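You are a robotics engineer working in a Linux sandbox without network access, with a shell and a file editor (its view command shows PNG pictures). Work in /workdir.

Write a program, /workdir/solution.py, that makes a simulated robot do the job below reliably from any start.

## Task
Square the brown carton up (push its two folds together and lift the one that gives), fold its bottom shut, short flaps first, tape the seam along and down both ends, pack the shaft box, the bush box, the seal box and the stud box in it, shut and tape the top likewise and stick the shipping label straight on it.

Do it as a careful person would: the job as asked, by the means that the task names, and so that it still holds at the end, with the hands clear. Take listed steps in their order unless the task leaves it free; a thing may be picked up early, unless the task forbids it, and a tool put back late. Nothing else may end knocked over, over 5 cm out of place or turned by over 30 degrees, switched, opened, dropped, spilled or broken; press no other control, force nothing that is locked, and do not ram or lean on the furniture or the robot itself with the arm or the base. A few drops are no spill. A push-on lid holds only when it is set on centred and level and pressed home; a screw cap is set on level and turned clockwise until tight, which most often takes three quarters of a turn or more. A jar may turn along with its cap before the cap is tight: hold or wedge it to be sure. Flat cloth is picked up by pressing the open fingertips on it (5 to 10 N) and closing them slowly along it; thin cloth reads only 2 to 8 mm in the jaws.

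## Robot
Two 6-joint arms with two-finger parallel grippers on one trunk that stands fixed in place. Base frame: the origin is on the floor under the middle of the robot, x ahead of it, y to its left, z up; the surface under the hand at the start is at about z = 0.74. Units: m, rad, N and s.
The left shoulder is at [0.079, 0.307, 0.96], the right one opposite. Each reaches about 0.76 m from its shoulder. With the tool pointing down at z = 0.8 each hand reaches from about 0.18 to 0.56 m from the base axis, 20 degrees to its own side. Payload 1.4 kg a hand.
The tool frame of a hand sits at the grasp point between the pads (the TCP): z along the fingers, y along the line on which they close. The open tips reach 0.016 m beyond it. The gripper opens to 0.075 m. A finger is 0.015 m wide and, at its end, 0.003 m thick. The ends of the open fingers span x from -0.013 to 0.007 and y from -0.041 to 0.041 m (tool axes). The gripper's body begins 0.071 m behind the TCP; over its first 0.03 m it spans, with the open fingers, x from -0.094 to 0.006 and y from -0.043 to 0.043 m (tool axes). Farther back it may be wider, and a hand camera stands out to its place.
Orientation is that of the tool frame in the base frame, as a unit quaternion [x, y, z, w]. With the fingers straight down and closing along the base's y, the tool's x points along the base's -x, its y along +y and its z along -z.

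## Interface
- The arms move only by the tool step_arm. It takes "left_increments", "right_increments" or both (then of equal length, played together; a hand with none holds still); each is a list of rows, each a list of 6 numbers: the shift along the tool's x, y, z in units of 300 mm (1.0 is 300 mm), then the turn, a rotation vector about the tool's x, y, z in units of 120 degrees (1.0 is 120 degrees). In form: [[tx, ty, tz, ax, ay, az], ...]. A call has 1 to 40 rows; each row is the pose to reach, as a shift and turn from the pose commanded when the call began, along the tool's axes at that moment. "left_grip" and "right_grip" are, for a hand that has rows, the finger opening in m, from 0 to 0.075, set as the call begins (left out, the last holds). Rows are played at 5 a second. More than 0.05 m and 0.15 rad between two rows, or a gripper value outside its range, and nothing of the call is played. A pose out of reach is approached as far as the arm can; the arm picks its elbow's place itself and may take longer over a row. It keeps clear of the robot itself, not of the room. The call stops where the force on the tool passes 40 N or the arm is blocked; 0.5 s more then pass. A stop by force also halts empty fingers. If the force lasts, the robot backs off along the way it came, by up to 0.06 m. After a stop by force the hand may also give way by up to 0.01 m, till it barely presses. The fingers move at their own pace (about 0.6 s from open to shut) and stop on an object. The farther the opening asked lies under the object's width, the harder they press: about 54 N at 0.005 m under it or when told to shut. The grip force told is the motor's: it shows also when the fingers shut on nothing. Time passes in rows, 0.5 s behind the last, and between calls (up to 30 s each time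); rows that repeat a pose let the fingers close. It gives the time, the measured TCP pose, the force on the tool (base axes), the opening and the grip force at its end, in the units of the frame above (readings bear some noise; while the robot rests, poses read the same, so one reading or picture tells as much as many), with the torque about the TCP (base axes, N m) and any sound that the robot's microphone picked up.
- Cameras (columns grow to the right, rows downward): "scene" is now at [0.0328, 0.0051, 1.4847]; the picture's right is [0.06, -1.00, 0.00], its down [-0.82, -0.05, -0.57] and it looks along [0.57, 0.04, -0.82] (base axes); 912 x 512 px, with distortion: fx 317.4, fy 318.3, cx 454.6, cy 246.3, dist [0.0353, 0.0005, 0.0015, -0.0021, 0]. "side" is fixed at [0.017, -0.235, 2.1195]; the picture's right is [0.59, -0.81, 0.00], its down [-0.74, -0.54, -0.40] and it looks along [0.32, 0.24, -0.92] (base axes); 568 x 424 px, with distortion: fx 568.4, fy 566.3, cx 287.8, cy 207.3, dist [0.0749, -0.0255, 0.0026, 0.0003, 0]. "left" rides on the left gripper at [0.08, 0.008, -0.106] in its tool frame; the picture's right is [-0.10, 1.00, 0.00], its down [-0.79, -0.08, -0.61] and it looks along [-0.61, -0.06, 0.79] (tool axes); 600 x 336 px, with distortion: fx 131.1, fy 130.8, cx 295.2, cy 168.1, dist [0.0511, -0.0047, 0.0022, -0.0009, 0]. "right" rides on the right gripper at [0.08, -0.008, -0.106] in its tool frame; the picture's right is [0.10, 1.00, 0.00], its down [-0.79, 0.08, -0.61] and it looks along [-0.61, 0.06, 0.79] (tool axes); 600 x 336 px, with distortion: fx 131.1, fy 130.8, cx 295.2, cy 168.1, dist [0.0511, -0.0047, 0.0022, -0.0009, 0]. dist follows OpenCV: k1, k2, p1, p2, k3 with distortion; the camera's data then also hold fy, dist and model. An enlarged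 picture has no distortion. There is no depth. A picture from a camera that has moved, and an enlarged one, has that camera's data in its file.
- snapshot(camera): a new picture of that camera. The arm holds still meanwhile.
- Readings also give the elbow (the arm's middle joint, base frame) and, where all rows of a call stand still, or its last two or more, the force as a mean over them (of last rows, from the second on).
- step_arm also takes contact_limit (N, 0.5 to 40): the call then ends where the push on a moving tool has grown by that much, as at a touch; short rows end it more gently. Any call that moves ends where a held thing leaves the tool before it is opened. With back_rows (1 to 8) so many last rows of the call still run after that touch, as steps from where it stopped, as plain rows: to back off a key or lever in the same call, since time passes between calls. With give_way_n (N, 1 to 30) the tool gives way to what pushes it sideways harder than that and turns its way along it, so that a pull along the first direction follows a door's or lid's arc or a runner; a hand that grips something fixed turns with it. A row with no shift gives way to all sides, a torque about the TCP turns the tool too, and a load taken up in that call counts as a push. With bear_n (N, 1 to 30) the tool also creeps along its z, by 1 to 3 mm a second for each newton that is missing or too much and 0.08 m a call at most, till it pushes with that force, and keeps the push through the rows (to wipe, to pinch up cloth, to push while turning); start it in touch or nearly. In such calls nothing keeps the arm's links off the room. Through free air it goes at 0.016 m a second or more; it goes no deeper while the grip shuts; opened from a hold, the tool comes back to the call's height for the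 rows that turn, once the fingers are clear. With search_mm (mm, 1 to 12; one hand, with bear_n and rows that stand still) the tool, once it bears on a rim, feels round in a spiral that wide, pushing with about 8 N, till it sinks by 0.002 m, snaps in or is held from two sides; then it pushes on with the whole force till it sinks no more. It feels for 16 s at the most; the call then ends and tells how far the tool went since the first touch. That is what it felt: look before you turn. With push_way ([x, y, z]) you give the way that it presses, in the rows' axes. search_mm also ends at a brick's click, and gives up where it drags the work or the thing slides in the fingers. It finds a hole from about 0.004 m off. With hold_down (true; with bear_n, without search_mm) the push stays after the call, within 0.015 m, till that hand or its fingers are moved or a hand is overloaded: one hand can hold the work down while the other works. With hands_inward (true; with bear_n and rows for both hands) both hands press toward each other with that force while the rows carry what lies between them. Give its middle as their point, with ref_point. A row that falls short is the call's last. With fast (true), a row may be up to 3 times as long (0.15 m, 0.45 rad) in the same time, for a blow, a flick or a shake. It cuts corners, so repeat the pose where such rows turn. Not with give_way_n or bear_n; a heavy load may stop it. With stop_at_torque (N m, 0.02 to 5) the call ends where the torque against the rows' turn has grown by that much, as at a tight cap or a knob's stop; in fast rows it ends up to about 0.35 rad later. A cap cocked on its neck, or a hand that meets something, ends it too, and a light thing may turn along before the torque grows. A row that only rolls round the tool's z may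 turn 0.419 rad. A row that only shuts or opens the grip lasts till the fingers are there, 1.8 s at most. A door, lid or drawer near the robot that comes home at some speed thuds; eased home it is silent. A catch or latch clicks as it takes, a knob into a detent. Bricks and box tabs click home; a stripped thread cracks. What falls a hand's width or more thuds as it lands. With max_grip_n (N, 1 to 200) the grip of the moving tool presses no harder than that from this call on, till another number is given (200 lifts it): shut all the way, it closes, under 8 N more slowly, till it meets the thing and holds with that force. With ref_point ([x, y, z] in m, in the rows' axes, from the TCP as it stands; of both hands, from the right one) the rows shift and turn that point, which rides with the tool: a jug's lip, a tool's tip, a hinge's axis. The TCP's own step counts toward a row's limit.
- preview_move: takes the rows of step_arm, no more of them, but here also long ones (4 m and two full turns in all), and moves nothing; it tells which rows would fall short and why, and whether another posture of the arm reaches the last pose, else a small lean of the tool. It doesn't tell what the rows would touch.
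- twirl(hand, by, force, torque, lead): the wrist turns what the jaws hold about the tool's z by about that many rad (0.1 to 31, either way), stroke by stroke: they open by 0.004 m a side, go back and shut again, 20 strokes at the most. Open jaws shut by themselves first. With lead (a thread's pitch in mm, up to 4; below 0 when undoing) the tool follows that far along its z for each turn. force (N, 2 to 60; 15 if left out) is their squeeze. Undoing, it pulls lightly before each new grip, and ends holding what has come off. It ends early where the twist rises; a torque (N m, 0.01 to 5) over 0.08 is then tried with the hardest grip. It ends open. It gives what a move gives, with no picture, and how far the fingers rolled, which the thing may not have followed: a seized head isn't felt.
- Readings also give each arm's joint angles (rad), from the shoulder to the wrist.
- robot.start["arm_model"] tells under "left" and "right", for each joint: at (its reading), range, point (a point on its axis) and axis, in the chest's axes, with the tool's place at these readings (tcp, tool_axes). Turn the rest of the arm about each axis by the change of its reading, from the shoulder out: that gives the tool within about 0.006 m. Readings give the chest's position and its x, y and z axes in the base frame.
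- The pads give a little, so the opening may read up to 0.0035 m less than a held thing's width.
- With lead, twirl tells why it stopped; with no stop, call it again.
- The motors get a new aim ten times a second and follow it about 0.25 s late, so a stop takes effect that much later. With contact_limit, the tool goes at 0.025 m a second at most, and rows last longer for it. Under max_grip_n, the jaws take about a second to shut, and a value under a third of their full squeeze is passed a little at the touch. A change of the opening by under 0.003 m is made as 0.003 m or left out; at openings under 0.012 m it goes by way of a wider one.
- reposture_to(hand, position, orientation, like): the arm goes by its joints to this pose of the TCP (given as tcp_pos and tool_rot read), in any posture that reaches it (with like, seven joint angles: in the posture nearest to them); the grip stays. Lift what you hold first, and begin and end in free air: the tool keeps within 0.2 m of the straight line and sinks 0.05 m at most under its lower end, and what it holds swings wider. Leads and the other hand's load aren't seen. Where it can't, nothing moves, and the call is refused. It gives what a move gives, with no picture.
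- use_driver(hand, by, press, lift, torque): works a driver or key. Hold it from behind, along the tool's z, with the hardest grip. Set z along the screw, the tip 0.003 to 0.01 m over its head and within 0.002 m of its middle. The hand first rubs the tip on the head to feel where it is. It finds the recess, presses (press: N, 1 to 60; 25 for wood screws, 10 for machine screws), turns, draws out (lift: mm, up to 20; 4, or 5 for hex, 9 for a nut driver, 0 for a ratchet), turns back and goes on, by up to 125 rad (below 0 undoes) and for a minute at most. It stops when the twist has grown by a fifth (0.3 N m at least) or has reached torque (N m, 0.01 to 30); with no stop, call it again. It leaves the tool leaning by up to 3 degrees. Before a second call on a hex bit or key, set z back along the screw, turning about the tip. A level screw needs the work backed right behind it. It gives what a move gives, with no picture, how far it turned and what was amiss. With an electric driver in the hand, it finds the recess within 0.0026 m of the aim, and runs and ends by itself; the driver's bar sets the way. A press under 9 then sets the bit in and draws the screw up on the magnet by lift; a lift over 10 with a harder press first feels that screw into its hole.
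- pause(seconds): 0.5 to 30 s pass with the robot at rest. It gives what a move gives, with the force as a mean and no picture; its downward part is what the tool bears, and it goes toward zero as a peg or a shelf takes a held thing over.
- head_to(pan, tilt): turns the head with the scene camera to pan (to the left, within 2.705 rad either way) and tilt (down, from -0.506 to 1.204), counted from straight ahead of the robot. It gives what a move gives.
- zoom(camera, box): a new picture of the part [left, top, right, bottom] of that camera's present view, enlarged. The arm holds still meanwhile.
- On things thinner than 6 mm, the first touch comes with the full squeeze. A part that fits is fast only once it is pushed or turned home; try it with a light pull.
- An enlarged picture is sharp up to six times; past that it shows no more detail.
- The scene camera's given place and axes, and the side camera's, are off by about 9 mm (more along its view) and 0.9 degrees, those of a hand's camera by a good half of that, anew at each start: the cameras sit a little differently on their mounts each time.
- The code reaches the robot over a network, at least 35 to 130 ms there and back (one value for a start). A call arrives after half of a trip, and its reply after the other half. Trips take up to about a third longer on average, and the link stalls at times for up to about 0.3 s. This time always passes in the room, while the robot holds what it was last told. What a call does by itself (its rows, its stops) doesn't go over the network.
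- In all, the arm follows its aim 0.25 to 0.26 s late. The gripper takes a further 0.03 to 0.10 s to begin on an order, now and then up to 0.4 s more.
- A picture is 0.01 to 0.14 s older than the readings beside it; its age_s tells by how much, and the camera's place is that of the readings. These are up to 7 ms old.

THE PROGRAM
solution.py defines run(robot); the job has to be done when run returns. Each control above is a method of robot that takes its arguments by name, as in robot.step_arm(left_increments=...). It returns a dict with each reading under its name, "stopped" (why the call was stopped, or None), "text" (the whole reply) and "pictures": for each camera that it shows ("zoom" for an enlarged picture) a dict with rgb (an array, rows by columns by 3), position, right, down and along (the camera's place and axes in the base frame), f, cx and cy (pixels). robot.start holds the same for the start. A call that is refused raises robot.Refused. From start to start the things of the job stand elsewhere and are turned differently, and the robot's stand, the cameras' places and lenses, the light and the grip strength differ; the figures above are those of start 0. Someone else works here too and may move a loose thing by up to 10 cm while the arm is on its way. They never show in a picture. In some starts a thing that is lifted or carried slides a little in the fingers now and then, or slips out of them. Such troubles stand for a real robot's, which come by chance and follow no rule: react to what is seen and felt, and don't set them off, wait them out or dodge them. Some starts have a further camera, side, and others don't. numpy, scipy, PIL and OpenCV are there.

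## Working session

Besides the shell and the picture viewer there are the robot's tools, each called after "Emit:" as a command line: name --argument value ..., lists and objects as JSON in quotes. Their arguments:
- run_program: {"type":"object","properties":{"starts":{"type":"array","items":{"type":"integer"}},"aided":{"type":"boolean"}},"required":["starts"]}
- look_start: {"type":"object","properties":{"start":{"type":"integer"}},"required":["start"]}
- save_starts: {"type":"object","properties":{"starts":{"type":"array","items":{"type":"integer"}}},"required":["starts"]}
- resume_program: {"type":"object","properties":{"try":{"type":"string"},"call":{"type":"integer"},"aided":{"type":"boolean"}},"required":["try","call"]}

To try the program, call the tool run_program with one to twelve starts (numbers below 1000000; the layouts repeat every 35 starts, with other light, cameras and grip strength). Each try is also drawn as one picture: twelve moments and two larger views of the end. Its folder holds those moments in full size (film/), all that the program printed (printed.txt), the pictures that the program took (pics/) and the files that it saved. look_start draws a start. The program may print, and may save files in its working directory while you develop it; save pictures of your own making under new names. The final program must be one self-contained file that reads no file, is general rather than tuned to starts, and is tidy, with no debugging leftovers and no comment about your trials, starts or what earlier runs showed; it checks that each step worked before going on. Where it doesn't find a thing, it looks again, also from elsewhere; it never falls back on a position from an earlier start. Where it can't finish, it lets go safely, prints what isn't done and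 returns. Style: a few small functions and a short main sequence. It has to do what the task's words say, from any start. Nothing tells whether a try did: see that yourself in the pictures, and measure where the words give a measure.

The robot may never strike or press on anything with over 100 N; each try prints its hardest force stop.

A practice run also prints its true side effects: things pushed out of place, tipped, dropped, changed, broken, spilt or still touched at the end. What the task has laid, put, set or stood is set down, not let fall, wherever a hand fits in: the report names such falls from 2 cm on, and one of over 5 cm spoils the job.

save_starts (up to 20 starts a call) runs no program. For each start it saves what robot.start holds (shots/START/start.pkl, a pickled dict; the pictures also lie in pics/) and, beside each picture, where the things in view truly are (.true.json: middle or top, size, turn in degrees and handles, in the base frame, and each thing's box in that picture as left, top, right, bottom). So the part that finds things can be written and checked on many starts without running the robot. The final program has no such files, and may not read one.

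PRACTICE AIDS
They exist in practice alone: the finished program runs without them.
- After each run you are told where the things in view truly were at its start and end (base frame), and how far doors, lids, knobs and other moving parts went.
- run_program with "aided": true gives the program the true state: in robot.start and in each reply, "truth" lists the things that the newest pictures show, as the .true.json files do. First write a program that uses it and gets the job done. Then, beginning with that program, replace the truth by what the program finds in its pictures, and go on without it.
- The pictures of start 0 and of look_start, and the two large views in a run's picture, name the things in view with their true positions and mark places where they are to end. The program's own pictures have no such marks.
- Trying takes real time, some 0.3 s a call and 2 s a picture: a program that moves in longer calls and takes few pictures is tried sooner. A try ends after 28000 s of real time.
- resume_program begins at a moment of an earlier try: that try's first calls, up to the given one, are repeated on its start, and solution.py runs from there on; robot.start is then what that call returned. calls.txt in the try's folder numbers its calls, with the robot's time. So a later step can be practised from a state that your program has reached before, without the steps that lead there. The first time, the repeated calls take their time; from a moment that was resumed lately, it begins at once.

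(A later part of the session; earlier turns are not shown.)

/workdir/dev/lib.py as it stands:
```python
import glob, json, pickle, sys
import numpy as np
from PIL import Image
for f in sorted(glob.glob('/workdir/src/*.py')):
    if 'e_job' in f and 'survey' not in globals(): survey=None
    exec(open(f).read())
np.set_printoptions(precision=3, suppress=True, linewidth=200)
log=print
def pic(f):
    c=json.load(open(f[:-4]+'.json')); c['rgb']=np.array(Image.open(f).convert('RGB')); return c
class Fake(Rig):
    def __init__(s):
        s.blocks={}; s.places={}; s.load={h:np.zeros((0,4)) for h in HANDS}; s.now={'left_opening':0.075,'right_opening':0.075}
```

```bash
cd /workdir && sed -n 901,1230p src/e_job.py; cat dev/debug.py dev/ed.py build.py
```

```text
def is_free(rig, name, place, room):
    balls = balls_of(name, moved(place, 0.005 * Z))
    return on_table(rig, balls) > min(0.02, on_table(rig, balls_of(name, rig.places[name]))) and clearance(balls[None], rig.obstacles((name, 'table')))[0] > room


def carry_box(rig, name, space):
    """Takes a box to the nearest free place outside the space, if possible lying so that it can be packed from there."""
    B = rig.places[name]
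    grasps = box_grasps(rig, name, B)
    places = spots(np.arange(0.2, 0.66, 0.025), np.arange(0.25, 0.74, 0.025), (0, -30, 30, -60, -90)) if grasps else []
    places = sorted((T for T in places if stands_clear(name, T, space) > 0.004), key=lambda T: gap(T, B)[0])
    for ready in (True, False):
        for place in places:
            if is_free(rig, name, place, 0.022) and (not ready or packing_grasps(rig, name, place, 0.007)):
                for G in grasps:
                    P = place @ pose(R=turn(Z, 180 * (G[0, 0] > 0)))
                    if rig.rate('left', [moved(P @ G, up * Z) for up in (0.005, 0.065)], (name,), 0.075) > 0.004:
                        if pick(rig, 'left', name, G, BOXES[name][1], 15):
                            set_down(rig, 'left', P)
                        return True
    return False


def slide_box(rig, name, place, T):
    """Slides a box to the place with the fingertips, whose pose is T, on its top."""
    end = place @ np.linalg.inv(rig.places[name]) @ T
    slide(rig, {'left': [between(T, end, share) for share in (0, 0.2, 0.45, 0.7, 1)]}, 6, 5)


def pull_box(rig, name, space):
    """Slides a box that the jaws cannot take to where they can, or else out of the space."""
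    B = rig.places[name]
    away = unit((B[:3, 3] - shoulder('left')) * [1, 1, 0])
    azimuth = np.degrees(np.arctan2(away[1], away[0]))
    edge = (0.013 - np.array(BOXES[name]) / 2) * np.clip(2 * away @ B[:3, :3], -1, 1)
    touches = [tip(put(B, share * edge + BOXES[name][2] * Z) + 0.005 * away * (roll == 0), aim(azimuth + skew, lean, roll=roll))
               for share in (0, 0.5, 1) for roll in (0, 90, -90) for skew in (0, -25, 25) for lean in (15, 25, 31, 37, 0, -12)]
    T = best(touches, lambda T: min(0.008, rig.rate('left', [moved(T, up * Z) for up in (0.005, 0.025)], (name,))), -1)
    places = [moved(B, -distance * turn(Z, way) @ away) for distance in (0.04, 0.07, 0.1, 0.14, 0.18) for way in (0, -25, 25, -50, 50, -75, 75, -100, 100, -140, 140, 180)]
    places = [P for P in places if rig.rate('left', moved(T, 0.01 * Z), (name,)) > -0.004 and all(is_free(rig, name, between(B, P, s), 0.012 * s - 0.004) for s in (0.3, 0.6, 1))
              and rig.rate('left', moved(P @ np.linalg.inv(B) @ T, 0.01 * Z), (name,)) > 0.004]
    for serves in (lambda P: stands_clear(name, P, space) > 0.01 and packing_grasps(rig, name, P, 0.008),
                   lambda P: box_grasps(rig, name, P, least=0.008) and not box_grasps(rig, name, B),
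                   lambda P: stands_clear(name, P, space) > 0.015 > stands_clear(name, B, space)):
        place = next(filter(serves, places), None)
        if place is not None:
            slide_box(rig, name, place, T)
            return True
    return False


def shift_box(rig, name, space):
    """Moves a box out of the space and within reach, or else a neighbour that hinders this; False if nothing can be moved."""
    if carry_box(rig, name, space) or pull_box(rig, name, space):
        return True
    for side in (0.1, 0.19):
        zone = [block(flat(*rig.places[name][:2, 3], 0), [-0.19, -0.1, 0], [0.1, side, 0.1])]
        neighbours = [other for other in BOXES if other != name and other in rig.blocks and stands_clear(other, rig.places[other], (zone, None)) < 0]
        if any(way(rig, other, (space[0] + zone, space[1])) for way in (carry_box, pull_box) for other in neighbours):
            return True
    return False


def clear_boxes(rig, zone, space):
    """Moves the boxes that stand in the zone to outside the space, but for those that cannot be moved yet."""
    for _ in range(10):
        names = [name for name in BOXES if stands_clear(name, find(rig, name), zone) < -0.004]
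        names.sort(key=lambda name: (not box_grasps(rig, name, rig.places[name]), -BOXES[name][2]))
        if not any(persist(rig, lambda: shift_box(rig, name, space)) for name in names):
            return log('left in the way', [(name, stands_clear(name, rig.places[name], zone)) for name in names])
    raise Trouble('the boxes could not be moved out of the way')


def place_flat(rig):
    """Slides the flat carton to where it can be squared, and moves the boxes out of the way."""
    goal = rig.places['squaring'] @ pose(-RUN_UP)
    least = min(0.004, rate_squaring(rig, rig.places['squaring'], rig.places['station']) - 0.001)
    for tries in range(5):
        C, space = find_tube(rig)[0], work_space(rig)
        if gap(C, goal)[0] < 0.025 + 0.005 * tries and rate_squaring(rig, C @ pose(RUN_UP), rig.places['station']) > least - 0.003 * tries ** 2:
            clear_boxes(rig, space, space)
            return find_tube(rig)[0]
        clear_boxes(rig, (space[0][:3], None), space)
        drag(rig, C, goal, {'left': [[0, 0.04, 0.01]], 'right': [[0, -0.2, 0.01], [0, -0.15, 0.01]]}, 6)
        rig.retire('right')
    raise Trouble('the flat carton could not be slid into place')


# For each box: its place across and along the carton, the hand's lean and where along the box it grips.
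PACKING = {'shaft box': (0.035, -0.062, 32, -0.004), 'bush box': (-0.036, -0.074, 32, -0.012),
           'seal box': (0.035, 0.036, -8, 0.006), 'stud box': (-0.036, 0.03, -5, 0.014)}


def take_box(rig, name):
    for _ in range(6):
        grasps = packing_grasps(rig, name, find(rig, name))
        if grasps and pick(rig, 'left', name, grasps[0], BOXES[name][1], 15):
            return
        if not grasps and not shift_box(rig, name, ([block(rig.places['carton'], [-0.11, -0.3, 0], [0.11, 0.16, 0.2])], None)):
            break
    raise Trouble(f'the {name} could not be taken')


def inside(C, name, x, y, z, side, pitch=0):
    """The left hand that holds a box at this place in the carton, tilted across and along it."""
    return C @ pose([x, y, z], turn(Y, -side) @ turn(X, -pitch) @ turn(Z, -90)) @ box_grasp(name, 0, *PACKING[name][2:])


def lower_box(rig, C, name):
    """Lowers the box into the carton, tilted as far as the arm's reach asks for, and leaves it there."""
    across, along, lean, _ = PACKING[name]
    above, pitch = (along + 0.01, 0) if lean > 0 else (along, 20)

    def tilted(x, y, z, pitch=0):
        return best([inside(C, name, x, y, z, side, pitch) for side in (0, 8, 15, 22)], lambda T: min(0.2, margin('left', T)), -0.1)

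    way = [tilted(x * across, above, z, share * pitch) for x, z, share in ((0, 0.215, 1), (0, 0.14, 0.75), (0.35, 0.075, 0.6), (1, 0.045, 0.6))]
    rig.travel('left', way[0], step=0.03)
    try:
        rig.track({'left': way}, cap=5)
        rig.track({'left': tilted(across, along, 0.018, 0.2 * pitch)}, cap=4)
        rig.move({'left': moved(rig.told['left'], -0.013 * Z)}, 0.006)
        release(rig, 'left', C @ flat(across, along, -90, 0.007), 0.012)
    except Slipped as slip:
        print(slip)
    height = rig.at('left')[2, 3]
    rig.insist({'left': [T for T in (tilted(across, along, 0.05, 0.6 * pitch), way[2], way[1]) if T[2, 3] > height] + way[:1]}, 0.025)


def pack(rig, name):
    """Puts a box into the carton; if it is then not seen in there, it is looked for on the table."""
    rig.retire('right')
    for _ in range(3):
        find_carton(rig, 'top open')
        C = on_bench(rig, 'top')
        persist(rig, lambda: (take_box(rig, name), lower_box(rig, C, name)))
        rig.blocks.pop(name, None)
        if is_packed(rig, C, name):
            return
    raise Trouble(f'the {name} is not in the carton')


# ---------------------------------------------------------------- the label

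def label_grasp(pitch, skew, roll, along=-0.044, up=0.0, opening=0.0):
    """The jaws, one above the other, with the lower fingertip at this place in the label's frame."""
    return tip([along, 0, up] + opening / 2 * turn(Y, pitch) @ Z, turn(Y, pitch) @ turn(Z, skew) @ aim(0, 90, roll=roll))


def label_gap(pitch):
    """How far the lower fingertip goes below the label's free end, and the opening that keeps the upper one above it."""
    below = 0.015 * np.tan(np.radians(pitch)) + 0.014
    return below, min(0.075, (below + 0.014) / np.cos(np.radians(pitch)))


def before_label(pitch, skew, roll, along, up=0.0):
    below, opening = label_gap(pitch)
    return label_grasp(pitch, skew, roll, along, up - below, opening)


def label_ways(rig):
    """The pitches, skews and rolls at which the right hand can take the label, the flattest first."""
    def reaches(way):
        poses = [F @ before_label(*way, *at) for at in ((-0.078, 0), (-0.04, 0), (-0.06, 0.07))]
        return rig.rate('right', poses, ('feeder', 'carton'), label_gap(way[0])[1]) > 0.005 and rig.allows('right', F @ before_label(*way, -0.08))

    F = rig.places['label']
    ways = (next(filter(reaches, ((pitch, skew, roll) for pitch in range(10, 61, 5))), None) for skew in range(-45, 46, 15) for roll in (90, -90))
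    return sorted(filter(None, ways), key=awkwardness)


def awkwardness(way):
    return max(way[0], 20) + 0.2 * abs(way[1])


def sticking_aim(rig, P, T, least):
    """How the left hand can press on the label at its place P while the right one holds it with the pose T; None if it cannot."""
    if rig.rate('right', [T, moved(T, 0.07 * Z), moved(T, -0.04 * P[:3, 0])], ('carton',), 0.01) > least:
        for R in (aim(azimuth, lean) for azimuth in (-40, -70, -10) for lean in (25, 45)):
            presses = [tip(put(P, [x, 0, 0.02]), R) for x in (0.045, 0.01, -0.045)]
            if rig.rate('left', presses, ('carton',)) > least and apart(presses[:2], [T]) > 0.008:
                return R
    return None


def label_plan(rig, C, ways, least):
    """The first of the ways that serves for this place of the carton, the label's place, the pitch for laying it and the left hand's aim."""
    for way in ways if standing_room(rig, C, 0.1) > least else ():
        for slope in (30, 40):
            for P in (C @ flat(side * 0.045, 0, yaw, CREASE['top'] + 0.0035) for side in (-1, 1) for yaw in (90, -90)):
                R = sticking_aim(rig, P, P @ label_grasp(slope, *way[1:], up=0.008), least)
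                if R is not None:
                    return way, P, slope, R
    return None


def place_for_label(rig):
    """Slides the finished carton to where the label can be put on, and gives the plan for that."""
    def cost(C, least):
        plan = label_plan(rig, C, ways, least)
        return awkwardness(plan[0]) if plan else 200

    ways = label_ways(rig)
    ease, goal = highest(FINISHING, lambda C: -cost(C, 0.012))
    C = slide_shut(rig, 'top shut', goal, lambda C, tries: cost(C, 0.008 - 0.003 * tries) < min(199, 8 + 6 * tries - ease))
    return next(filter(None, (label_plan(rig, C, ways, least) for least in (0.008, 0.002, -0.004))))


def take_label(rig, *way):
    """Feels for the feeder's wall with the lower fingertip, shuts the jaws on the label clear of the feeder's lip and peels it off."""
    F, (below, opening) = find_label(rig), label_gap(way[0])
    rig.travel('right', F @ before_label(*way, -0.078, below + 0.025), opening)
    rig.track({'right': [F @ before_label(*way, *at) for at in ((-0.078, below), (-0.078, 0), (-0.078, 0), (-0.052, 0))]}, cap=3, step=0.008)
    rig.move({'right': moved(rig.told['right'], 0.032 * F[:3, 0])}, 0.005)
    wall = put(np.linalg.inv(F), put(rig.at('right') @ np.linalg.inv(before_label(*way, 0)), 0 * X))[0]
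    log('wall', wall)
    for share in (1, 0.65, 0.3):
        rig.track({'right': F @ label_grasp(*way, wall - 0.0175, -below * share, opening * share)}, cap=3, tries=2, step=0.006, grip={'right': opening * share})
    rig.move({'right': moved(rig.told['right'], (F @ (label_grasp(*way, up=0.002) - label_grasp(*way, up=-0.3 * below, opening=0.3 * opening)))[:3, 3])},
             0.004, grip={'right': 0}, wait=5, max_grip_n=30)
    rig.insist({'right': moved(rig.told['right'], 0.1 * Z)}, 0.012)


def hold_label(rig, P, way):
    """Lays the label on its place P, drawing back so that it cannot buckle, until the camera sees it lie straight; gives where it lies."""
    stages, aimed = ((0.01, 0.1), (-0.015, 0.065), (-0.032, 0.035), (-0.044, 0.014)), P
    rig.load['right'] = np.array([[0, 0, 0.04, 0.035]])
    rig.travel('right', P @ label_grasp(*way, *stages[0]), step=0.025)
    rig.load['right'] = NOTHING
    for tries in range(4):
        rig.track({'right': [aimed @ label_grasp(*way, *at) for at in stages]}, cap=3, step=0.012)
        lies = find_laid_label(rig, P)
        if lies is not None:
            if near(lies, P, 0.008 + 0.005 * tries, 2.5 + tries):
                return lies
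            aimed = P @ between(np.eye(4), np.linalg.inv(lies) @ P, 0.8) @ np.linalg.inv(P) @ aimed
        rig.move({'right': [moved(rig.told['right'], (along + 0.044) * P[:3, 0] + (up - 0.014) * Z) for along, up in stages[::-1]]}, 0.015)
    raise Trouble('the label could not be laid straight')


def press_label(rig, P, R, places):
    """Presses the label on with the left fingertip, spot by spot; the fingertip stays on the last."""
    rows = []
    for x in places:
        T = tip(put(P, [x, 0, 0]), R)
        rows += [moved(T, 0.015 * Z), T, pushing('left', T, -6 * Z), pushing('left', T, -6.1 * Z), T, moved(T, 0.015 * Z)]
    rig.move({'left': rows[:-2]}, 0.012)


def stick_label(rig):
    rig.retire()
    (pitch, skew, roll), P, slope, R = place_for_label(rig)
    log('label plan', pitch, skew, roll, P[:3, 3], yaw_of(P), slope)
    rig.retire()
    if label_waits(rig):
        take_label(rig, pitch, skew, roll)
    lies = hold_label(rig, P, (slope, skew, roll))
    rig.travel('left', tip(put(P, [0.045, 0, 0.03]), R), 0)
    press_label(rig, lies, R, (0.045, 0.025, 0.008))
    rig.grip('right', 0.012)
    rig.move({'right': [moved(rig.told['right'], 0.004 * Z - 0.04 * P[:3, 0]), moved(rig.told['right'], 0.05 * Z - 0.06 * P[:3, 0])]}, 0.008)
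    rig.retire('right')
    rig.shift(left=0.015 * Z)
    press_label(rig, lies, R, (-0.012, -0.03, -0.047))
    rig.shift(left=0.05 * Z)
    rig.retire('left')
    rig.places['label'] = P


def check_label(rig):
    lies = find_laid_label(rig, rig.places['label'])
    if lies is None or not near(lies, rig.places['label'], 0.03, 8):
        raise Trouble('the label does not sit straight on the carton')


STEPS = (
    ('looking over the table', survey),
    ('readying the tape gun', ready_gun),
    ('clearing the table', lambda rig: (choose_places(rig), place_flat(rig))),
    ('squaring the carton', square_up),
    ('turning it bottom up', turn_bottom_up),
    ('folding the short bottom flaps', lambda rig: fold_short_flaps(rig, 'bottom')),
    ('folding the long bottom flaps', lambda rig: fold_long_flaps(rig, 'bottom')),
    ('taping the bottom', lambda rig: tape(rig, 'bottom')),
    ('tipping it over', lambda rig: turn_taped(rig, 2, 'bottom shut', 'tipped')),
    ('standing it upright', lambda rig: turn_taped(rig, 3, 'tipped', 'top open')),
    *((f'packing the {name}', lambda rig, name=name: pack(rig, name)) for name in BOXES),
    ('folding the short top flaps', lambda rig: fold_short_flaps(rig, 'top')),
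    ('folding the long top flaps', lambda rig: fold_long_flaps(rig, 'top')),
    ('taping the top', lambda rig: tape(rig, 'top')),
    ('putting the tape gun back', return_gun),
    ('sticking the label on', stick_label),
    ('checking the label', check_label),
)


def let_go(rig):
    """Sets down what a hand still holds where it was taken from, and takes the hands aside."""
    try:
        for hand, name in list(rig.holds.items()):
            set_down(rig, hand, rig.places[name])
        rig.withdraw()
    except (Trouble, rig.robot.Refused) as trouble:
        print(f'The hands could not be taken clear: {trouble}.')


def attempt(rig, step):
    """Does a step; after trouble the hands are taken aside and it is begun anew, twice at the most."""
    for _ in range(2):
        try:
            return step(rig)
        except Trouble as trouble:
            print(f'Once more: {trouble}.')
            log('RETRY', rig.n, trouble, shot(rig, f'retry{rig.n}'))
            let_go(rig)
    return step(rig)


def run(robot):
    rig = Rig(robot)
    for number, (_, step) in enumerate(STEPS):
        try:
            attempt(rig, step)
        except (Trouble, robot.Refused) as trouble:
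            print(f'Gave up: {trouble}. Not done: ' + ', '.join(name for name, _ in STEPS[number:]) + '.')
            return let_go(rig)
    print('The carton is packed, taped and labelled.')


# ---- development only
import pickle, time, traceback
from PIL import Image
np.set_printoptions(precision=3, suppress=True, linewidth=200)
T0 = time.time()
def log(*a): print(*a, file=open('o.txt', 'a'))
def shot(rig, name, camera='scene'):
    Image.fromarray(rig.call('snapshot', camera=camera)['pictures'][camera]['rgb']).save(name + '.png')
_call = Rig.call
def call(self, name, **k):
    self.n = getattr(self, 'n', 0) + 1; r = _call(self, name, **k)
    for camera, picture in (r.get('pictures') or {}).items():
        self.picture = picture
        if camera == 'left': self.left_picture = picture
    short = [v for a, v in r.items() if 'out of reach' in a]
    if r.get('stopped') or short: log('  STOP', self.n, str(r['stopped'])[:100], [x[:100] for x in short])
    return r
Rig.call = call
def keep_case(rig, name, picture, extra=None):
    with open('cases.pk', 'ab') as f: pickle.dump((name, rig.n, picture, dict(getattr(rig, 'seen', {})), {h: (rig.at(h), rig.opening(h)) for h in HANDS}, extra, (rig.mount, rig.grey)), f)
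def keep_match(looks, view, values, quality, shown):
    name = next(k for k, v in LOOKS.items() if v is looks); keep_case(RIG, 'fit ' + name, RIG.picture, (values, quality, shown)); return f'{name} @{RIG.n}'
def keep_plate(*a): return ''
for _name in ('truth', 'flaps', 'true_shear', 'turn_report', 'roller_report'): globals().setdefault(_name, lambda *a: '')
def run(robot):
    global STEPS, RIG
    RIG = rig = Rig(robot); states = {}
    if 'choose' in globals(): STEPS = choose(rig) or STEPS
    if FROM:
        states = {k: v for k, v in pickle.load(open(f'/workdir/runs/{FROM}/steps.pk', 'rb')).items() if k <= FIRST}
        state = pickle.loads(states[FIRST]); state['now'].update(rig.now); rig.__dict__.update(state)
    def keep(i):
        states[i] = pickle.dumps({**{k: v for k, v in rig.__dict__.items() if k not in ('robot', 'picture', 'left_picture')}, 'now': {k: v for k, v in rig.now.items() if k not in ('pictures', 'text')}})
        pickle.dump(states, open('steps.pk', 'wb'))
    for i, (name, step) in list(enumerate(STEPS))[FIRST:LAST + 1]:
        keep(i); log(f'== {i} {name}: call {getattr(rig, "n", 0)} t {rig.now["time"]:.0f} cpu {time.process_time():.0f} real {time.time() - T0:.0f}')
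        try: attempt(rig, step)
        except Exception:
            log(traceback.format_exc()[-900:]); shot(rig, f'fail{i}')
            try: let_go(rig)
            except Exception: log(traceback.format_exc()[-400:]); return
            if i < 10: return
    keep(i + 1); log(f'== {i + 1} end: call {rig.n} t {rig.now["time"]:.0f} real {time.time() - T0:.0f}')
    if 'extra' in globals(): extra(rig)
IDS = {0: (0.715, 0.474), 1: (0.628, 0.256), 2: (0.681, 0.296), 3: (0.618, 0.419), 4: (0.514, 0.372), 5: (0.657, 0.217), 6: (0.479, 0.432), 7: (0.678, 0.203), 8: (0.653, 0.43), 9: (0.573, 0.331), 10: (0.731, 0.395), 11: (0.6, 0.187), 12: (0.474, 0.52), 13: (0.656, 0.513), 14: (0.576, 0.382), 15: (0.595, 0.473), 16: (0.575, 0.201), 17: (0.651, 0.368), 18: (0.563, 0.183), 19: (0.605, 0.214), 20: (0.662, 0.332), 21: (0.704, 0.321), 22: (0.412, 0.265), 23: (0.738, 0.358), 24: (0.559, 0.278), 25: (0.53, 0.38), 26: (0.72, 0.479), 27: (0.393, 0.534), 28: (0.616, 0.397), 29: (0.576, 0.41), 30: (0.654, 0.459), 31: (0.648, 0.315), 32: (0.541, 0.229), 33: (0.555, 0.318), 34: (0.573, 0.582)}
def layout(rig):
    c = truth(rig)['shaft box']['centre'][:2]; return min(IDS, key=lambda s: np.hypot(*np.subtract(IDS[s], c)))
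K, B, T, S, J = (f'/workdir/src/{n}.py' for n in ('a_kin', 'b_rig', 'c_things', 'd_see', 'e_job'))
def sub(f, a, b):
    s = open(f).read(); assert s.count(a) == 1, (a, s.count(a)); open(f, 'w').write(s.replace(a, b))
def cut(f, start, stop, new=''):
    s = open(f).read(); assert s.count(start) == 1, (start, s.count(start)); i = s.index(start); k = s.index(stop, i + len(start)) if stop else len(s)
    open(f, 'w').write(s[:i] + new + s[k:])
"""build.py final | [aid] [RUN FIRST] [to LAST] [+file]"""
import sys, glob, pickle, re
a = sys.argv[1:]
parts = sorted(glob.glob('/workdir/src/*.py'))
text = lambda fs: ''.join(open(f).read() for f in fs)
if a == ['final']:
    s = re.sub(r'^ *log\(.*\n', '', text(parts), flags=re.M)
else:
    extra = [x[1:] for x in a if x[0] == '+']; a = [x for x in a if x[0] != '+']
    aid = 'aid' in a; a = [x for x in a if x != 'aid']; last = 99
    if 'to' in a: last = int(a[a.index('to') + 1]); a = a[:a.index('to')]
    run = (a[0] if '_' in a[0] else glob.glob(f'/workdir/runs/{int(a[0]):03d}_*')[0].split('/')[-1]) if a else None; first = int(a[1]) if a else 0
    k = next(i for i, f in enumerate(parts) if 'e_job' in f)
    s = text(parts[:k] + ['/workdir/dev/aid.py'] * aid + parts[k:] + ['/workdir/dev/debug.py'] + extra) + f'FROM, FIRST, LAST = {run!r}, {first}, min({last}, len(STEPS) - 1)\n'
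    if run: print(run, 'call', pickle.loads(pickle.load(open(f'/workdir/runs/{run}/steps.pk', 'rb'))[first])['n'])
open('/workdir/solution.py', 'w').write(s); compile(s, 'solution.py', 'exec')
```

```bash
cd /workdir && cat dev/dry.py; echo ------; cat dev/aid.py
```

```text
"""dry.py [noise] layouts... : runs the job on an ideal robot and reports reach and clearance."""
import sys, time, traceback, inspect
exec(open('/workdir/dev/lib.py').read())
exec('def true_tube' + open('/workdir/dev/aid.py').read().split('def true_tube')[1].split('def true_pose')[0])
def true_pose(x): return flat(*x['centre'][:2], x['yaw'], x['foot_top_z'][0])
def show(T): return f'({T[0,3]:.2f},{T[1,3]:.2f},{yaw_of(T):.0f})'
LAY = pickle.load(open('/workdir/dev/layouts.pk', 'rb'))
class Robot:
    def __init__(s, start):
        s.start = start; s.T = {h: pose(start[h + '_tcp_pos'], Rotation.from_quat(start[h + '_tool_rot']).as_matrix()) for h in HANDS}
        s.open = {h: 0.075 for h in HANDS}; s.t = 0; s.width = 0; s.worst = {}; s.cpu = time.process_time()
    def reply(s):
        r = {'stopped': None, 'time': s.t}
        for h in HANDS: r.update({h + '_tcp_pos': s.T[h][:3, 3], h + '_tool_rot': Rotation.from_matrix(s.T[h][:3, :3]).as_quat(), h + '_opening': s.open[h]})
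        return r
    def flag(s, what, v):
        who = [f.function for f in inspect.stack(0)[2:9] if f.function not in ('call', 'play', 'move', 'step_arm', 'track', 'shift', '<lambda>', 'grip', 'wrapped')][:2]
        k = (what, '<'.join(who)); s.worst[k] = min(v, s.worst.get(k, 9))
    def step_arm(s, **a):
        rows = {}
        for h in HANDS:
            if h + '_grip' in a: s.open[h] = max(a[h + '_grip'], s.width if a[h + '_grip'] == 0 else 0)
            if h + '_increments' not in a: continue
            inc = np.array(a[h + '_increments']); P = [s.T[h] @ pose(r[:3] * 0.3, Rotation.from_rotvec(r[3:] * np.radians(120)).as_matrix()) for r in inc]
            if any(d > 0.05 or g > 0.15 for d, g in map(gap, [s.T[h]] + P, P)): s.flag('STEP', -1)
            rows[h] = P; s.T[h] = P[-1]; n = len(P)
        balls = {}
        for h in HANDS:
            q = np.array([joints(h, T) for T in rows.get(h, [s.T[h]])]); balls[h] = arm_balls(h, q, s.rig.riding(h, s.open[h]))
            if h not in rows: continue
            m = np.minimum(q - LOW, HIGH - q).min(0)
            if m.min() < -0.03: s.flag(f'{h[0]} joint{m.argmin() + 1}', m.min())
            for name, bl in [('body', BODY)] + list(s.rig.blocks.items()):
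                if name in ('carton', 'table') or name == s.target: continue
                c = clearance(balls[h], bl).min()
                if c < (-0.006 if name == 'body' else -0.002): s.flag(f'{h[0]} {name}', c)
        c = min(clearance(balls['left'][min(i, len(balls['left']) - 1)][None], [], balls['right'][min(i, len(balls['right']) - 1)])[0] for i in range(0, n, 2))
        if c < 0.005: s.flag('arms', c)
        s.t += n / 5 + 0.6; return s.reply()
    def pause(s, seconds): s.t += seconds; return s.reply()
    def head_to(s, **a): s.t += 1; return s.reply()
def jitter(T, d, a): return pose(T[:3, 3] + NOISE * np.r_[RNG.uniform(-d, d, 2), 0], turn(Z, NOISE * RNG.uniform(-a, a)) @ T[:3, :3])
def find(rig, name): return note(rig, name, rig.places[name])
def has_moved(rig, hand, name): return False
def find_carton(rig, shape=None): shape = shape or rig.shape; rig.flaps = find_flaps(rig, None, shape.split()[0]); return note(rig, 'carton', rig.places['carton'], shape)
def find_held_carton(rig, shape): return find_carton(rig, shape)
def is_taped(rig, end): find_carton(rig, end + ' shut'); return True
def has_turned(*a): return True
def label_waits(*a): return True
def is_packed(*a): return True
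def taped_share(*a): return 1
def find_laid_label(rig, P): return P
def find_tube(rig): return note_tube(rig, rig.places['carton'], rig.shear)
def true_shear(rig): return rig.shear
def find_roller(*a): return None
def find_packed(*a): pass
def find_flaps(rig, C, end): return dict(rig.__dict__.setdefault('bent', {}).get(end, dict(left=0, right=0, far=0, near=0)))
def _bent(rig, on, spans, *a):
    who = inspect.stack(0)[2]; end = who.frame.f_locals['end']; a = find_flaps(rig, None, end)
    a.update(dict(far=50, near=50) if 'long' in who.function else dict(left=90, right=90, near=27 * (end == 'top'))); rig.bent[end] = a
def turn_report(*a): pass
def tape_shot(*a): pass
def flaps(*a): pass
def truth(*a): pass
Rig.anchor = lambda s, h: s.adrift.discard(h)
Rig.allows = lambda *a: True
def span(rig): rig.sp = getattr(rig, 'sp', 0.1) - 0.002; return rig.sp
def roller_report(*a): return ''
def find_label(rig): return rig.places['label']
def find_held_label(rig, P): return P
def wrap_fn(name, before=None, after=None):
    f = globals()[name]
    def wrapped(rig, *a, **k):
        if before: before(rig, *a)
        r = f(rig, *a, **k)
        if after: after(rig, *a)
        return r
    globals()[name] = wrapped
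def _p(rig, hand, name, grasp, width, *a): rig.robot.width = width; rig.robot.target = name; rig.robot.count[name] = rig.robot.count.get(name, 0) + 1
wrap_fn('pick', _p, lambda rig, *a: setattr(rig.robot, 'width', 0))
wrap_fn('tape_right_end', lambda rig, *a: setattr(Rig, 'heard', property(lambda s: 'rip snap', lambda s, v: None)))
def _d(rig, start, goal, *a):
    rig.robot.count['drag'] = rig.robot.count.get('drag', 0) + 1; rig.places['carton'] = jitter(goal, 0.015, 3)
wrap_fn('drag', None, _d)
wrap_fn('turn_over', None, lambda rig, *a: rig.places.update(carton=jitter(rig.places['carton'], 0.008, 3)))
wrap_fn('bend', None, _bent)
Stroke.touch = lambda s, *a: s.roll(*a)
wrap_fn('crack_open', None, lambda rig, *a: setattr(rig, 'shear', 45))
wrap_fn('lift_fold', None, lambda rig, C, angles: setattr(rig, 'shear', min(90, angles[-1])))
wrap_fn('fold_short_flaps', None, lambda rig, *a: rig.places.update(carton=jitter(rig.places['carton'], 0.015, 3)))
if 'slide_box' in globals():
    def _s(rig, name, place, *a): os.environ.get('V') and print(' slide', name, show(rig.places[name]), show(place)); rig.robot.count['slide'] = rig.robot.count.get('slide', 0) + 1; note(rig, name, jitter(place, 0.01, 8))
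    wrap_fn('slide_box', lambda rig, name, *a: setattr(rig.robot, 'target', name), _s)
wrap_fn('swing_poses_', None) if 0 else 0
wrap_fn('swing_to', lambda rig, *a: rig.robot.count.update(swing=rig.robot.count.get('swing', 0) + 1))
wrap_fn('take_label', lambda rig, *a: setattr(rig.robot, 'target', 'feeder'))
def setup(s):
    start = pickle.load(open(f'/workdir/shots/{s}/start.pkl', 'rb')); robot = Robot(start); rig = robot.rig = Rig(robot); robot.target = None; robot.count = {}
    t = {k.replace('brown carton ', ''): v for k, v in LAY[s].items()}
    fs = glob.glob(f'/workdir/runs/064_start{s}/data.pk')
    if fs: T, d = pickle.load(open(fs[0], 'rb')); t.update({k.replace('brown carton ', ''): v for k, v in T.items()})
    near, right, left, foot, a, b = TABLES2[s]
    if s not in (0, 1, 2, 3, 4, 5, 7, 8, 10, 12, 13, 14, 19, 21, 23, 24, 25, 26, 34): right = left - 1.29; a, b = TABLES[s][4:] if s in TABLES else (-0.22, 0.22)
    if s == 18: foot, a, b = 0.656, -0.146, 0.274
    rig.table = block(pose(), [near, right, -2], [near + 0.7, left, 0]); rig.blocks['table'] = [block(pose(), [near - 0.02, right, 0.6], [1.2, left, TABLE])]
    rig.blocks['leaflet'] = [block(pose([foot - 0.005, 0, TABLE], turn(Y, 12)), [0, a - 0.01, 0], [0.12, b + 0.01, 0.29])]
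    lb = t['shipping label']; rig.places['label'] = flat(*lb['centre'][:2], lb['yaw'] + 90, 0.815); note(rig, 'feeder', flat(*lb['centre'][:2], lb['yaw'] + 90) @ pose([0.026, 0, 0]))
    f = true_tube(t); note_tube(rig, flat(*f['c'][:2], np.degrees(np.arctan2(-f['l'][0], f['l'][1]))) @ pose([0, 0.087, 0]), 0)
    rig.places['gun home'] = note(rig, 'gun', true_pose(t['red tape gun']) if 'red tape gun' in t else flat(lb['centre'][0] + 0.05, lb['centre'][1] + 0.17, 0))
    for b in BOXES: note(rig, b, true_pose(t[b]))
    rig.retire(); rig.shear = 0
    return rig
TABLES, TABLES2 = (pickle.load(open(f'/workdir/dev/tables{k}.pk', 'rb')) for k in ('', '2'))
import os
log = lambda *a: (a[0] == 'no way' or a[0] == 'left in the way' and a[1] or a[0] == 'label plan' and print(*a[:4], a[-1], end=' | ')) and print(*a)
if os.environ.get('NOLEAD'): STIFFNESS = STIFFNESS * 1000
if __name__ == '__main__':
    NOISE = float(sys.argv[1]); last = int(sys.argv[2])
    for s in map(int, sys.argv[3:]) if sys.argv[3:] else range(35):
        RNG = np.random.default_rng(s); t0 = time.process_time(); rig = setup(s); err = ''
        for i, (name, step) in list(enumerate(STEPS))[1:last + 1]:
            rig.robot.target = None
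            try: step(rig)
            except Trouble as e: err = f'FAIL {i} {e} @' + '<'.join(f.name for f in traceback.extract_tb(e.__traceback__)[::-1][:4] if f.name != 'wrapped'); break
        R = rig.robot
        print(s, f't {R.t:.0f} cpu {time.process_time() - t0:.0f}', {k[:4]: v for k, v in R.count.items()}, *(show(rig.places[k]) for k in ('squaring', 'station', 'bench', 'bottom taping') if k in rig.places), err,
              '; '.join(f'{k[0]} {v:.3f} {k[1]}' for k, v in R.worst.items()), flush=True)
------


# ---- aided perception
def truth(rig, snap=True, at=None, radius=0.2):
    seen = rig.__dict__.setdefault('seen', {})
    t = {x['name'].replace('brown carton ', ''): x for x in rig.now.get('truth', [])}
    if any('wall' in k for k in t):
        for k in [k for k in seen if 'wall' in k]: del seen[k]
    seen.update(t)
    return seen
_plain = Rig.call
def _keeping(self, name, **k):
    truth(self); r = _plain(self, name, **k); truth(self); return r
Rig.call = _keeping
def true_tube(t):
    est = []
    for k in ('left wall', 'right wall', 'back wall'):
        if k not in t: continue
        x = t[k]; c = np.array(x['centre']); a = unit(x['axis']); d = c - x['pivot']; d = unit(d - (d @ a) * a)
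        if k == 'back wall': s = 180 - x['now']; l = d; w = turn(a, s - 180) @ l; c = c - 0.087 * w
        else: s = x['now']; w = d if k == 'right wall' else -d; l = turn(a, 180 - s) @ w; c = c + 0.122 * l * (1 if k == 'right wall' else -1)
        est.append(np.r_[c, a, l, w, s])
    if not est: return None
    e = np.mean(est, 0); return dict(c=e[:3], a=unit(e[3:6]), l=unit(e[6:9]), w=unit(e[9:12]), s=e[12])
def true_pose(x): return flat(*x['centre'][:2], x['yaw'], x['foot_top_z'][0])
def flaps(t): return ' '.join(f"{''.join(w[0] for w in k.split())}={x['now']:.0f}" for k, x in sorted(t.items()) if 'now' in x and abs(x['now']) > 2)
def true_flaps(rig, C, end):
    out = {}
    for k, x in rig.seen.items():
        if k.endswith(end + ' flap'):
            p = put(np.linalg.inv(C), x['pivot'])
            if p[2] > 0.05 and np.linalg.norm(p[:2]) < 0.14: out[('left' if p[1] > 0 else 'right') if k[0] in 'lr' else ('far' if p[0] > 0 else 'near')] = x['now']
    return out
def true_carton(rig, lying=False):
    f = true_tube(rig.seen); C = flat(*f['c'][:2], np.degrees(np.arctan2(-f['l'][0], f['l'][1])))
    return (C @ pose([0, 0.087 * np.cos(np.radians(f['s'])), 0]) if lying else C), f
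def true_shear(rig):
    f = true_tube(truth(rig)); return round(f['s'], 1) if f else -1
def off(A, B, period=180): return np.round(np.r_[1000 * (A - B)[:3, 3], wrap(yaw_of(A) - yaw_of(B), period)], 1)
def bad(e, mm, deg): return np.linalg.norm(e[:3]) > mm or abs(e[3]) > deg
def show(T): return f'({T[0, 3]:.3f} {T[1, 3]:.3f} {yaw_of(T):.0f})'
_find, _tube, _carton, _held, _label, _laid, _moved, _packed, _taped, _roller, _turned = find, find_tube, find_carton, find_held_carton, find_label, find_laid_label, has_moved, is_packed, is_taped, find_roller, has_turned
def guarded(f):
    def g(*a):
        try: f(*a)
        except Exception as e: log('  aid error', repr(e))
    return g
def watch(real, report):
    def f(rig, *a):
        r = real(rig, *a); guarded(report)(rig, r, *a); return r
    return f
def r_find(rig, T, name):
    x = rig.seen.get('red tape gun' if name == 'gun' else name); e = off(T, true_pose(x), 360 if name == 'gun' else 180); log(name, show(true_pose(x)), x['tilt'], 'off', e)
    if bad(e, 18, 12): log('  VISION BAD', name, rig.n)
def r_tube(rig, r):
    C, f = true_carton(rig, True); e = off(r[0], C); log('tube', show(C), round(f['s'], 1), 'off', e, round(r[1] - f['s'], 1))
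    if bad(e, 18, 6) or abs(r[1] - f['s']) > 10 or abs(f['a'][2]) > 0.3: log('  VISION BAD tube', rig.n)
def r_carton(rig, T, shape=None):
    shape = rig.shape; C, f = true_carton(rig); e = off(T, C); end = shape.split()[0]; a = true_flaps(rig, C, end)
    log('carton', shape, show(C), round(f['c'][2], 3), round(f['s']), 'off', e, {k: round(v) for k, v in a.items()}, [round(v) for v in rig.flaps.values()])
    if abs(f['s'] - 90) > 16 or (abs(f['a'][2]) > 0.95) != (shape != 'tipped'): log('  WRONG STATE', rig.n)
    if bad(e, 16, 6): log('  VISION BAD', shape, rig.n)
    elif end in CREASE and 'shut' not in shape:
        for k, v in a.items():
            if abs(v - rig.flaps[k]) > 16 and not (k in HANDS and max(a.get('far', 0), a.get('near', 0)) > 30 and min(v, rig.flaps[k]) > 76): log('  VISION BAD flap', k, rig.n)
def r_held(rig, T, shape):
    C = true_carton(rig)[0]; e = off(T, C); log('held', show(C), 'off', e)
    if bad(e, 16, 6): log('  VISION BAD held', rig.n)
def true_label(rig, z): x = rig.seen['shipping label']; return flat(*x['centre'][:2], x['yaw'] + 90, z), x
def r_label(rig, T):
    F = true_label(rig, 0.815)[0]; e = off(T, F, 360); log('label', show(F), 'off', e)
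    if bad(e, 15, 10): log('  VISION BAD label', rig.n)
def r_laid(rig, T, P):
    F, x = true_label(rig, P[2, 3]); e = None if T is None else off(T, F); log('laid', show(F), x['tilt'], x['foot_top_z'], 'off', e, 'true from aim', off(F, P))
    if T is None or bad(e, 15, 8): log('  VISION BAD laid', rig.n)
def r_moved(rig, r, hand, name):
    x = rig.seen.get('red tape gun' if name == 'gun' else name); d = x and round(1000 * gap(true_pose(x), rig.places[name])[0]); log('has_moved', name, r, d)
    if x and not r and d > 22: log('  VISION BAD moved', rig.n)
def r_packed(rig, r, C, name):
    keep_case(rig, 'packed ' + name, rig.left_picture, C); case(rig, 'packed', put(C, 0.05 * Z), 0.2); K = true_carton(rig)[0]
    log('  in', *(f"{n[:4]} {np.round(1000 * put(np.linalg.inv(K), rig.seen[n]['centre']))} {round(wrap(rig.seen[n]['yaw'] - yaw_of(K), 180))} {rig.seen[n]['tilt']}" for n in list(BOXES)[:list(BOXES).index(name) + 1]))
    p = put(np.linalg.inv(K), rig.seen[name]['centre']); true = abs(p[0]) < WIDTH and abs(p[1]) < LENGTH; log('is_packed', name, r, true, 'carton moved', off(K, C))
    if r != true: log('  VISION BAD packed', rig.n)
def r_taped(rig, r, end): keep_case(rig, 'taped', rig.picture, rig.places['carton']); log('is_taped', r, true_flaps(rig, rig.places['carton'], end))
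def r_turned(rig, r, before, after): f = true_carton(rig)[1]; log('has_turned', r, f['a'], round(f['s']))
find, find_tube, find_carton, find_held_carton, find_label, find_laid_label, has_moved, is_packed, is_taped, has_turned = (watch(*p) for p in (
    (_find, r_find), (_tube, r_tube), (_carton, r_carton), (_held, r_held), (_label, r_label), (_laid, r_laid), (_moved, r_moved), (_packed, r_packed), (_taped, r_taped), (_turned, r_turned)))
def true_gun(rig):
    G = rig.at('right') @ np.linalg.inv(TAPING_GRASP)
    x = truth(rig).get('red tape gun')
    if not x: return None
    c = put(G, [0, 0, 0.029]); h = put(G, [-0.0935, -0.0168, 0.029])
    R = Rotation.align_vectors([np.subtract(x['handles'][0], x['centre']), G[:3, 2]], [h - c, G[:3, 2]], weights=[100, 0.001])[0].as_matrix()
    return np.array(x['centre']) + R @ (put(G, ROLLER) - c), put(G, ROLLER)
def find_roller(rig, guess, least):
    r = _roller(rig, guess, least); keep_case(rig, 'roller', rig.picture, guess); g = true_gun(rig)
    if g and r: log('   roller off', np.round(1000 * r[0] @ (r[1] - g[0])))
    return r
def turn_report(rig, stage):
    f = true_tube(truth(rig)); C, p, a = stage
    return f and (put(np.linalg.inv(C), f['c']), round(f['s']), 'axis', C[:3, :3].T @ f['a'], [put(np.linalg.inv(C), tip_of(rig.at(h))) - p for h in HANDS])
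def roller_report(rig, C, end):
    g = true_gun(rig); t = truth(rig, False); f = true_tube(t)
    if g is None: return ''
    mm = lambda p: ((put(np.linalg.inv(C), p) - (CREASE[end] + 0.0035) * Z) * 1000).round().astype(int).tolist()
    return f"true {mm(g[0])} read {mm(g[1])} box {mm(f['c'])[:2] if f else ''}"
def case(rig, name, point, radius):
    look(rig, np.asarray(point, float), radius)
    keep_case(rig, name, rig.picture)

import inspect
SNAP = {'bend', 'bend_short_flaps', 'hold_label', 'roll', 'hold_down', 'lower_box', 'take_label', 'press_label', 'turn_over', 'leave'}
_traced = Rig.call
def _trace(self, name, **k):
    r = _traced(self, name, **k)
    if name not in ('step_arm', 'pause'): return r
    who = [f.function for f in inspect.stack(0)[1:12] if f.function not in ('call', 'play', 'move', '<lambda>', '<genexpr>', 'run', '<module>')]
    t = {x['name'].replace('brown carton ', ''): x for x in r.get('truth', [])}; f = true_tube(t) or true_tube(self.seen)
    C = flat(*f['c'][:2], np.degrees(np.arctan2(-f['l'][0], f['l'][1]))) if f else pose()
    mm = lambda p: np.round(np.asarray(p) * 1000).astype(int).tolist()
    hands = ' '.join(f"{h[0].upper()}{mm(put(np.linalg.inv(C), tip_of(self.at(h))))}F{np.round(C[:3, :3].T @ self.force(h)).astype(int).tolist()}o{1000 * self.opening(h):.0f}" for h in HANDS if h + '_increments' in k or name == 'pause')
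    things = ' '.join(f"{n[:4]}{mm(t[n]['centre'])}/{t[n]['yaw']:.0f}/{t[n]['tilt']}" for n in (*BOXES, 'shipping label', 'red tape gun') if n in t and np.linalg.norm(np.subtract(t[n]['centre'], self.__dict__.setdefault('was', {}).get(n, 0))) > 0.0015 and not self.was.update({n: t[n]['centre']}))
    print(self.n, f"{r['time']:.0f}", '<'.join(who[:3]), f"C{mm(f['c']) if f else ''}/{yaw_of(C):.0f}/{np.degrees(np.arccos(min(1, abs(f['a'][2])))) if f else 0:.0f}", flaps({a: b for a, b in t.items() if a[:2] != 'le' or 'flap' in a if a[:7] != 'right w'}), hands, things, r.get('heard') or '', (r['stopped'] or '')[:70], file=open('t.txt', 'a'))
    if SNAP & set(who[:3]) and 'travel' not in who and self.n - getattr(self, 'snapped', 0) > 2:
        hand = 'right' if 'roll' in who or {'take_label', 'hold_label'} & set(who) else 'left'
        point = tip_of(self.at(hand)) if {'slide_box', 'take_label', 'hold_label', 'press_label'} & set(who) else put(C, [0, 0, f['c'][2] - TABLE + 0.05])
        keep = self.now.get('truth'); case(self, 'snap', point, 0.2); self.snapped = self.n
    return r
Rig.call = _trace
```

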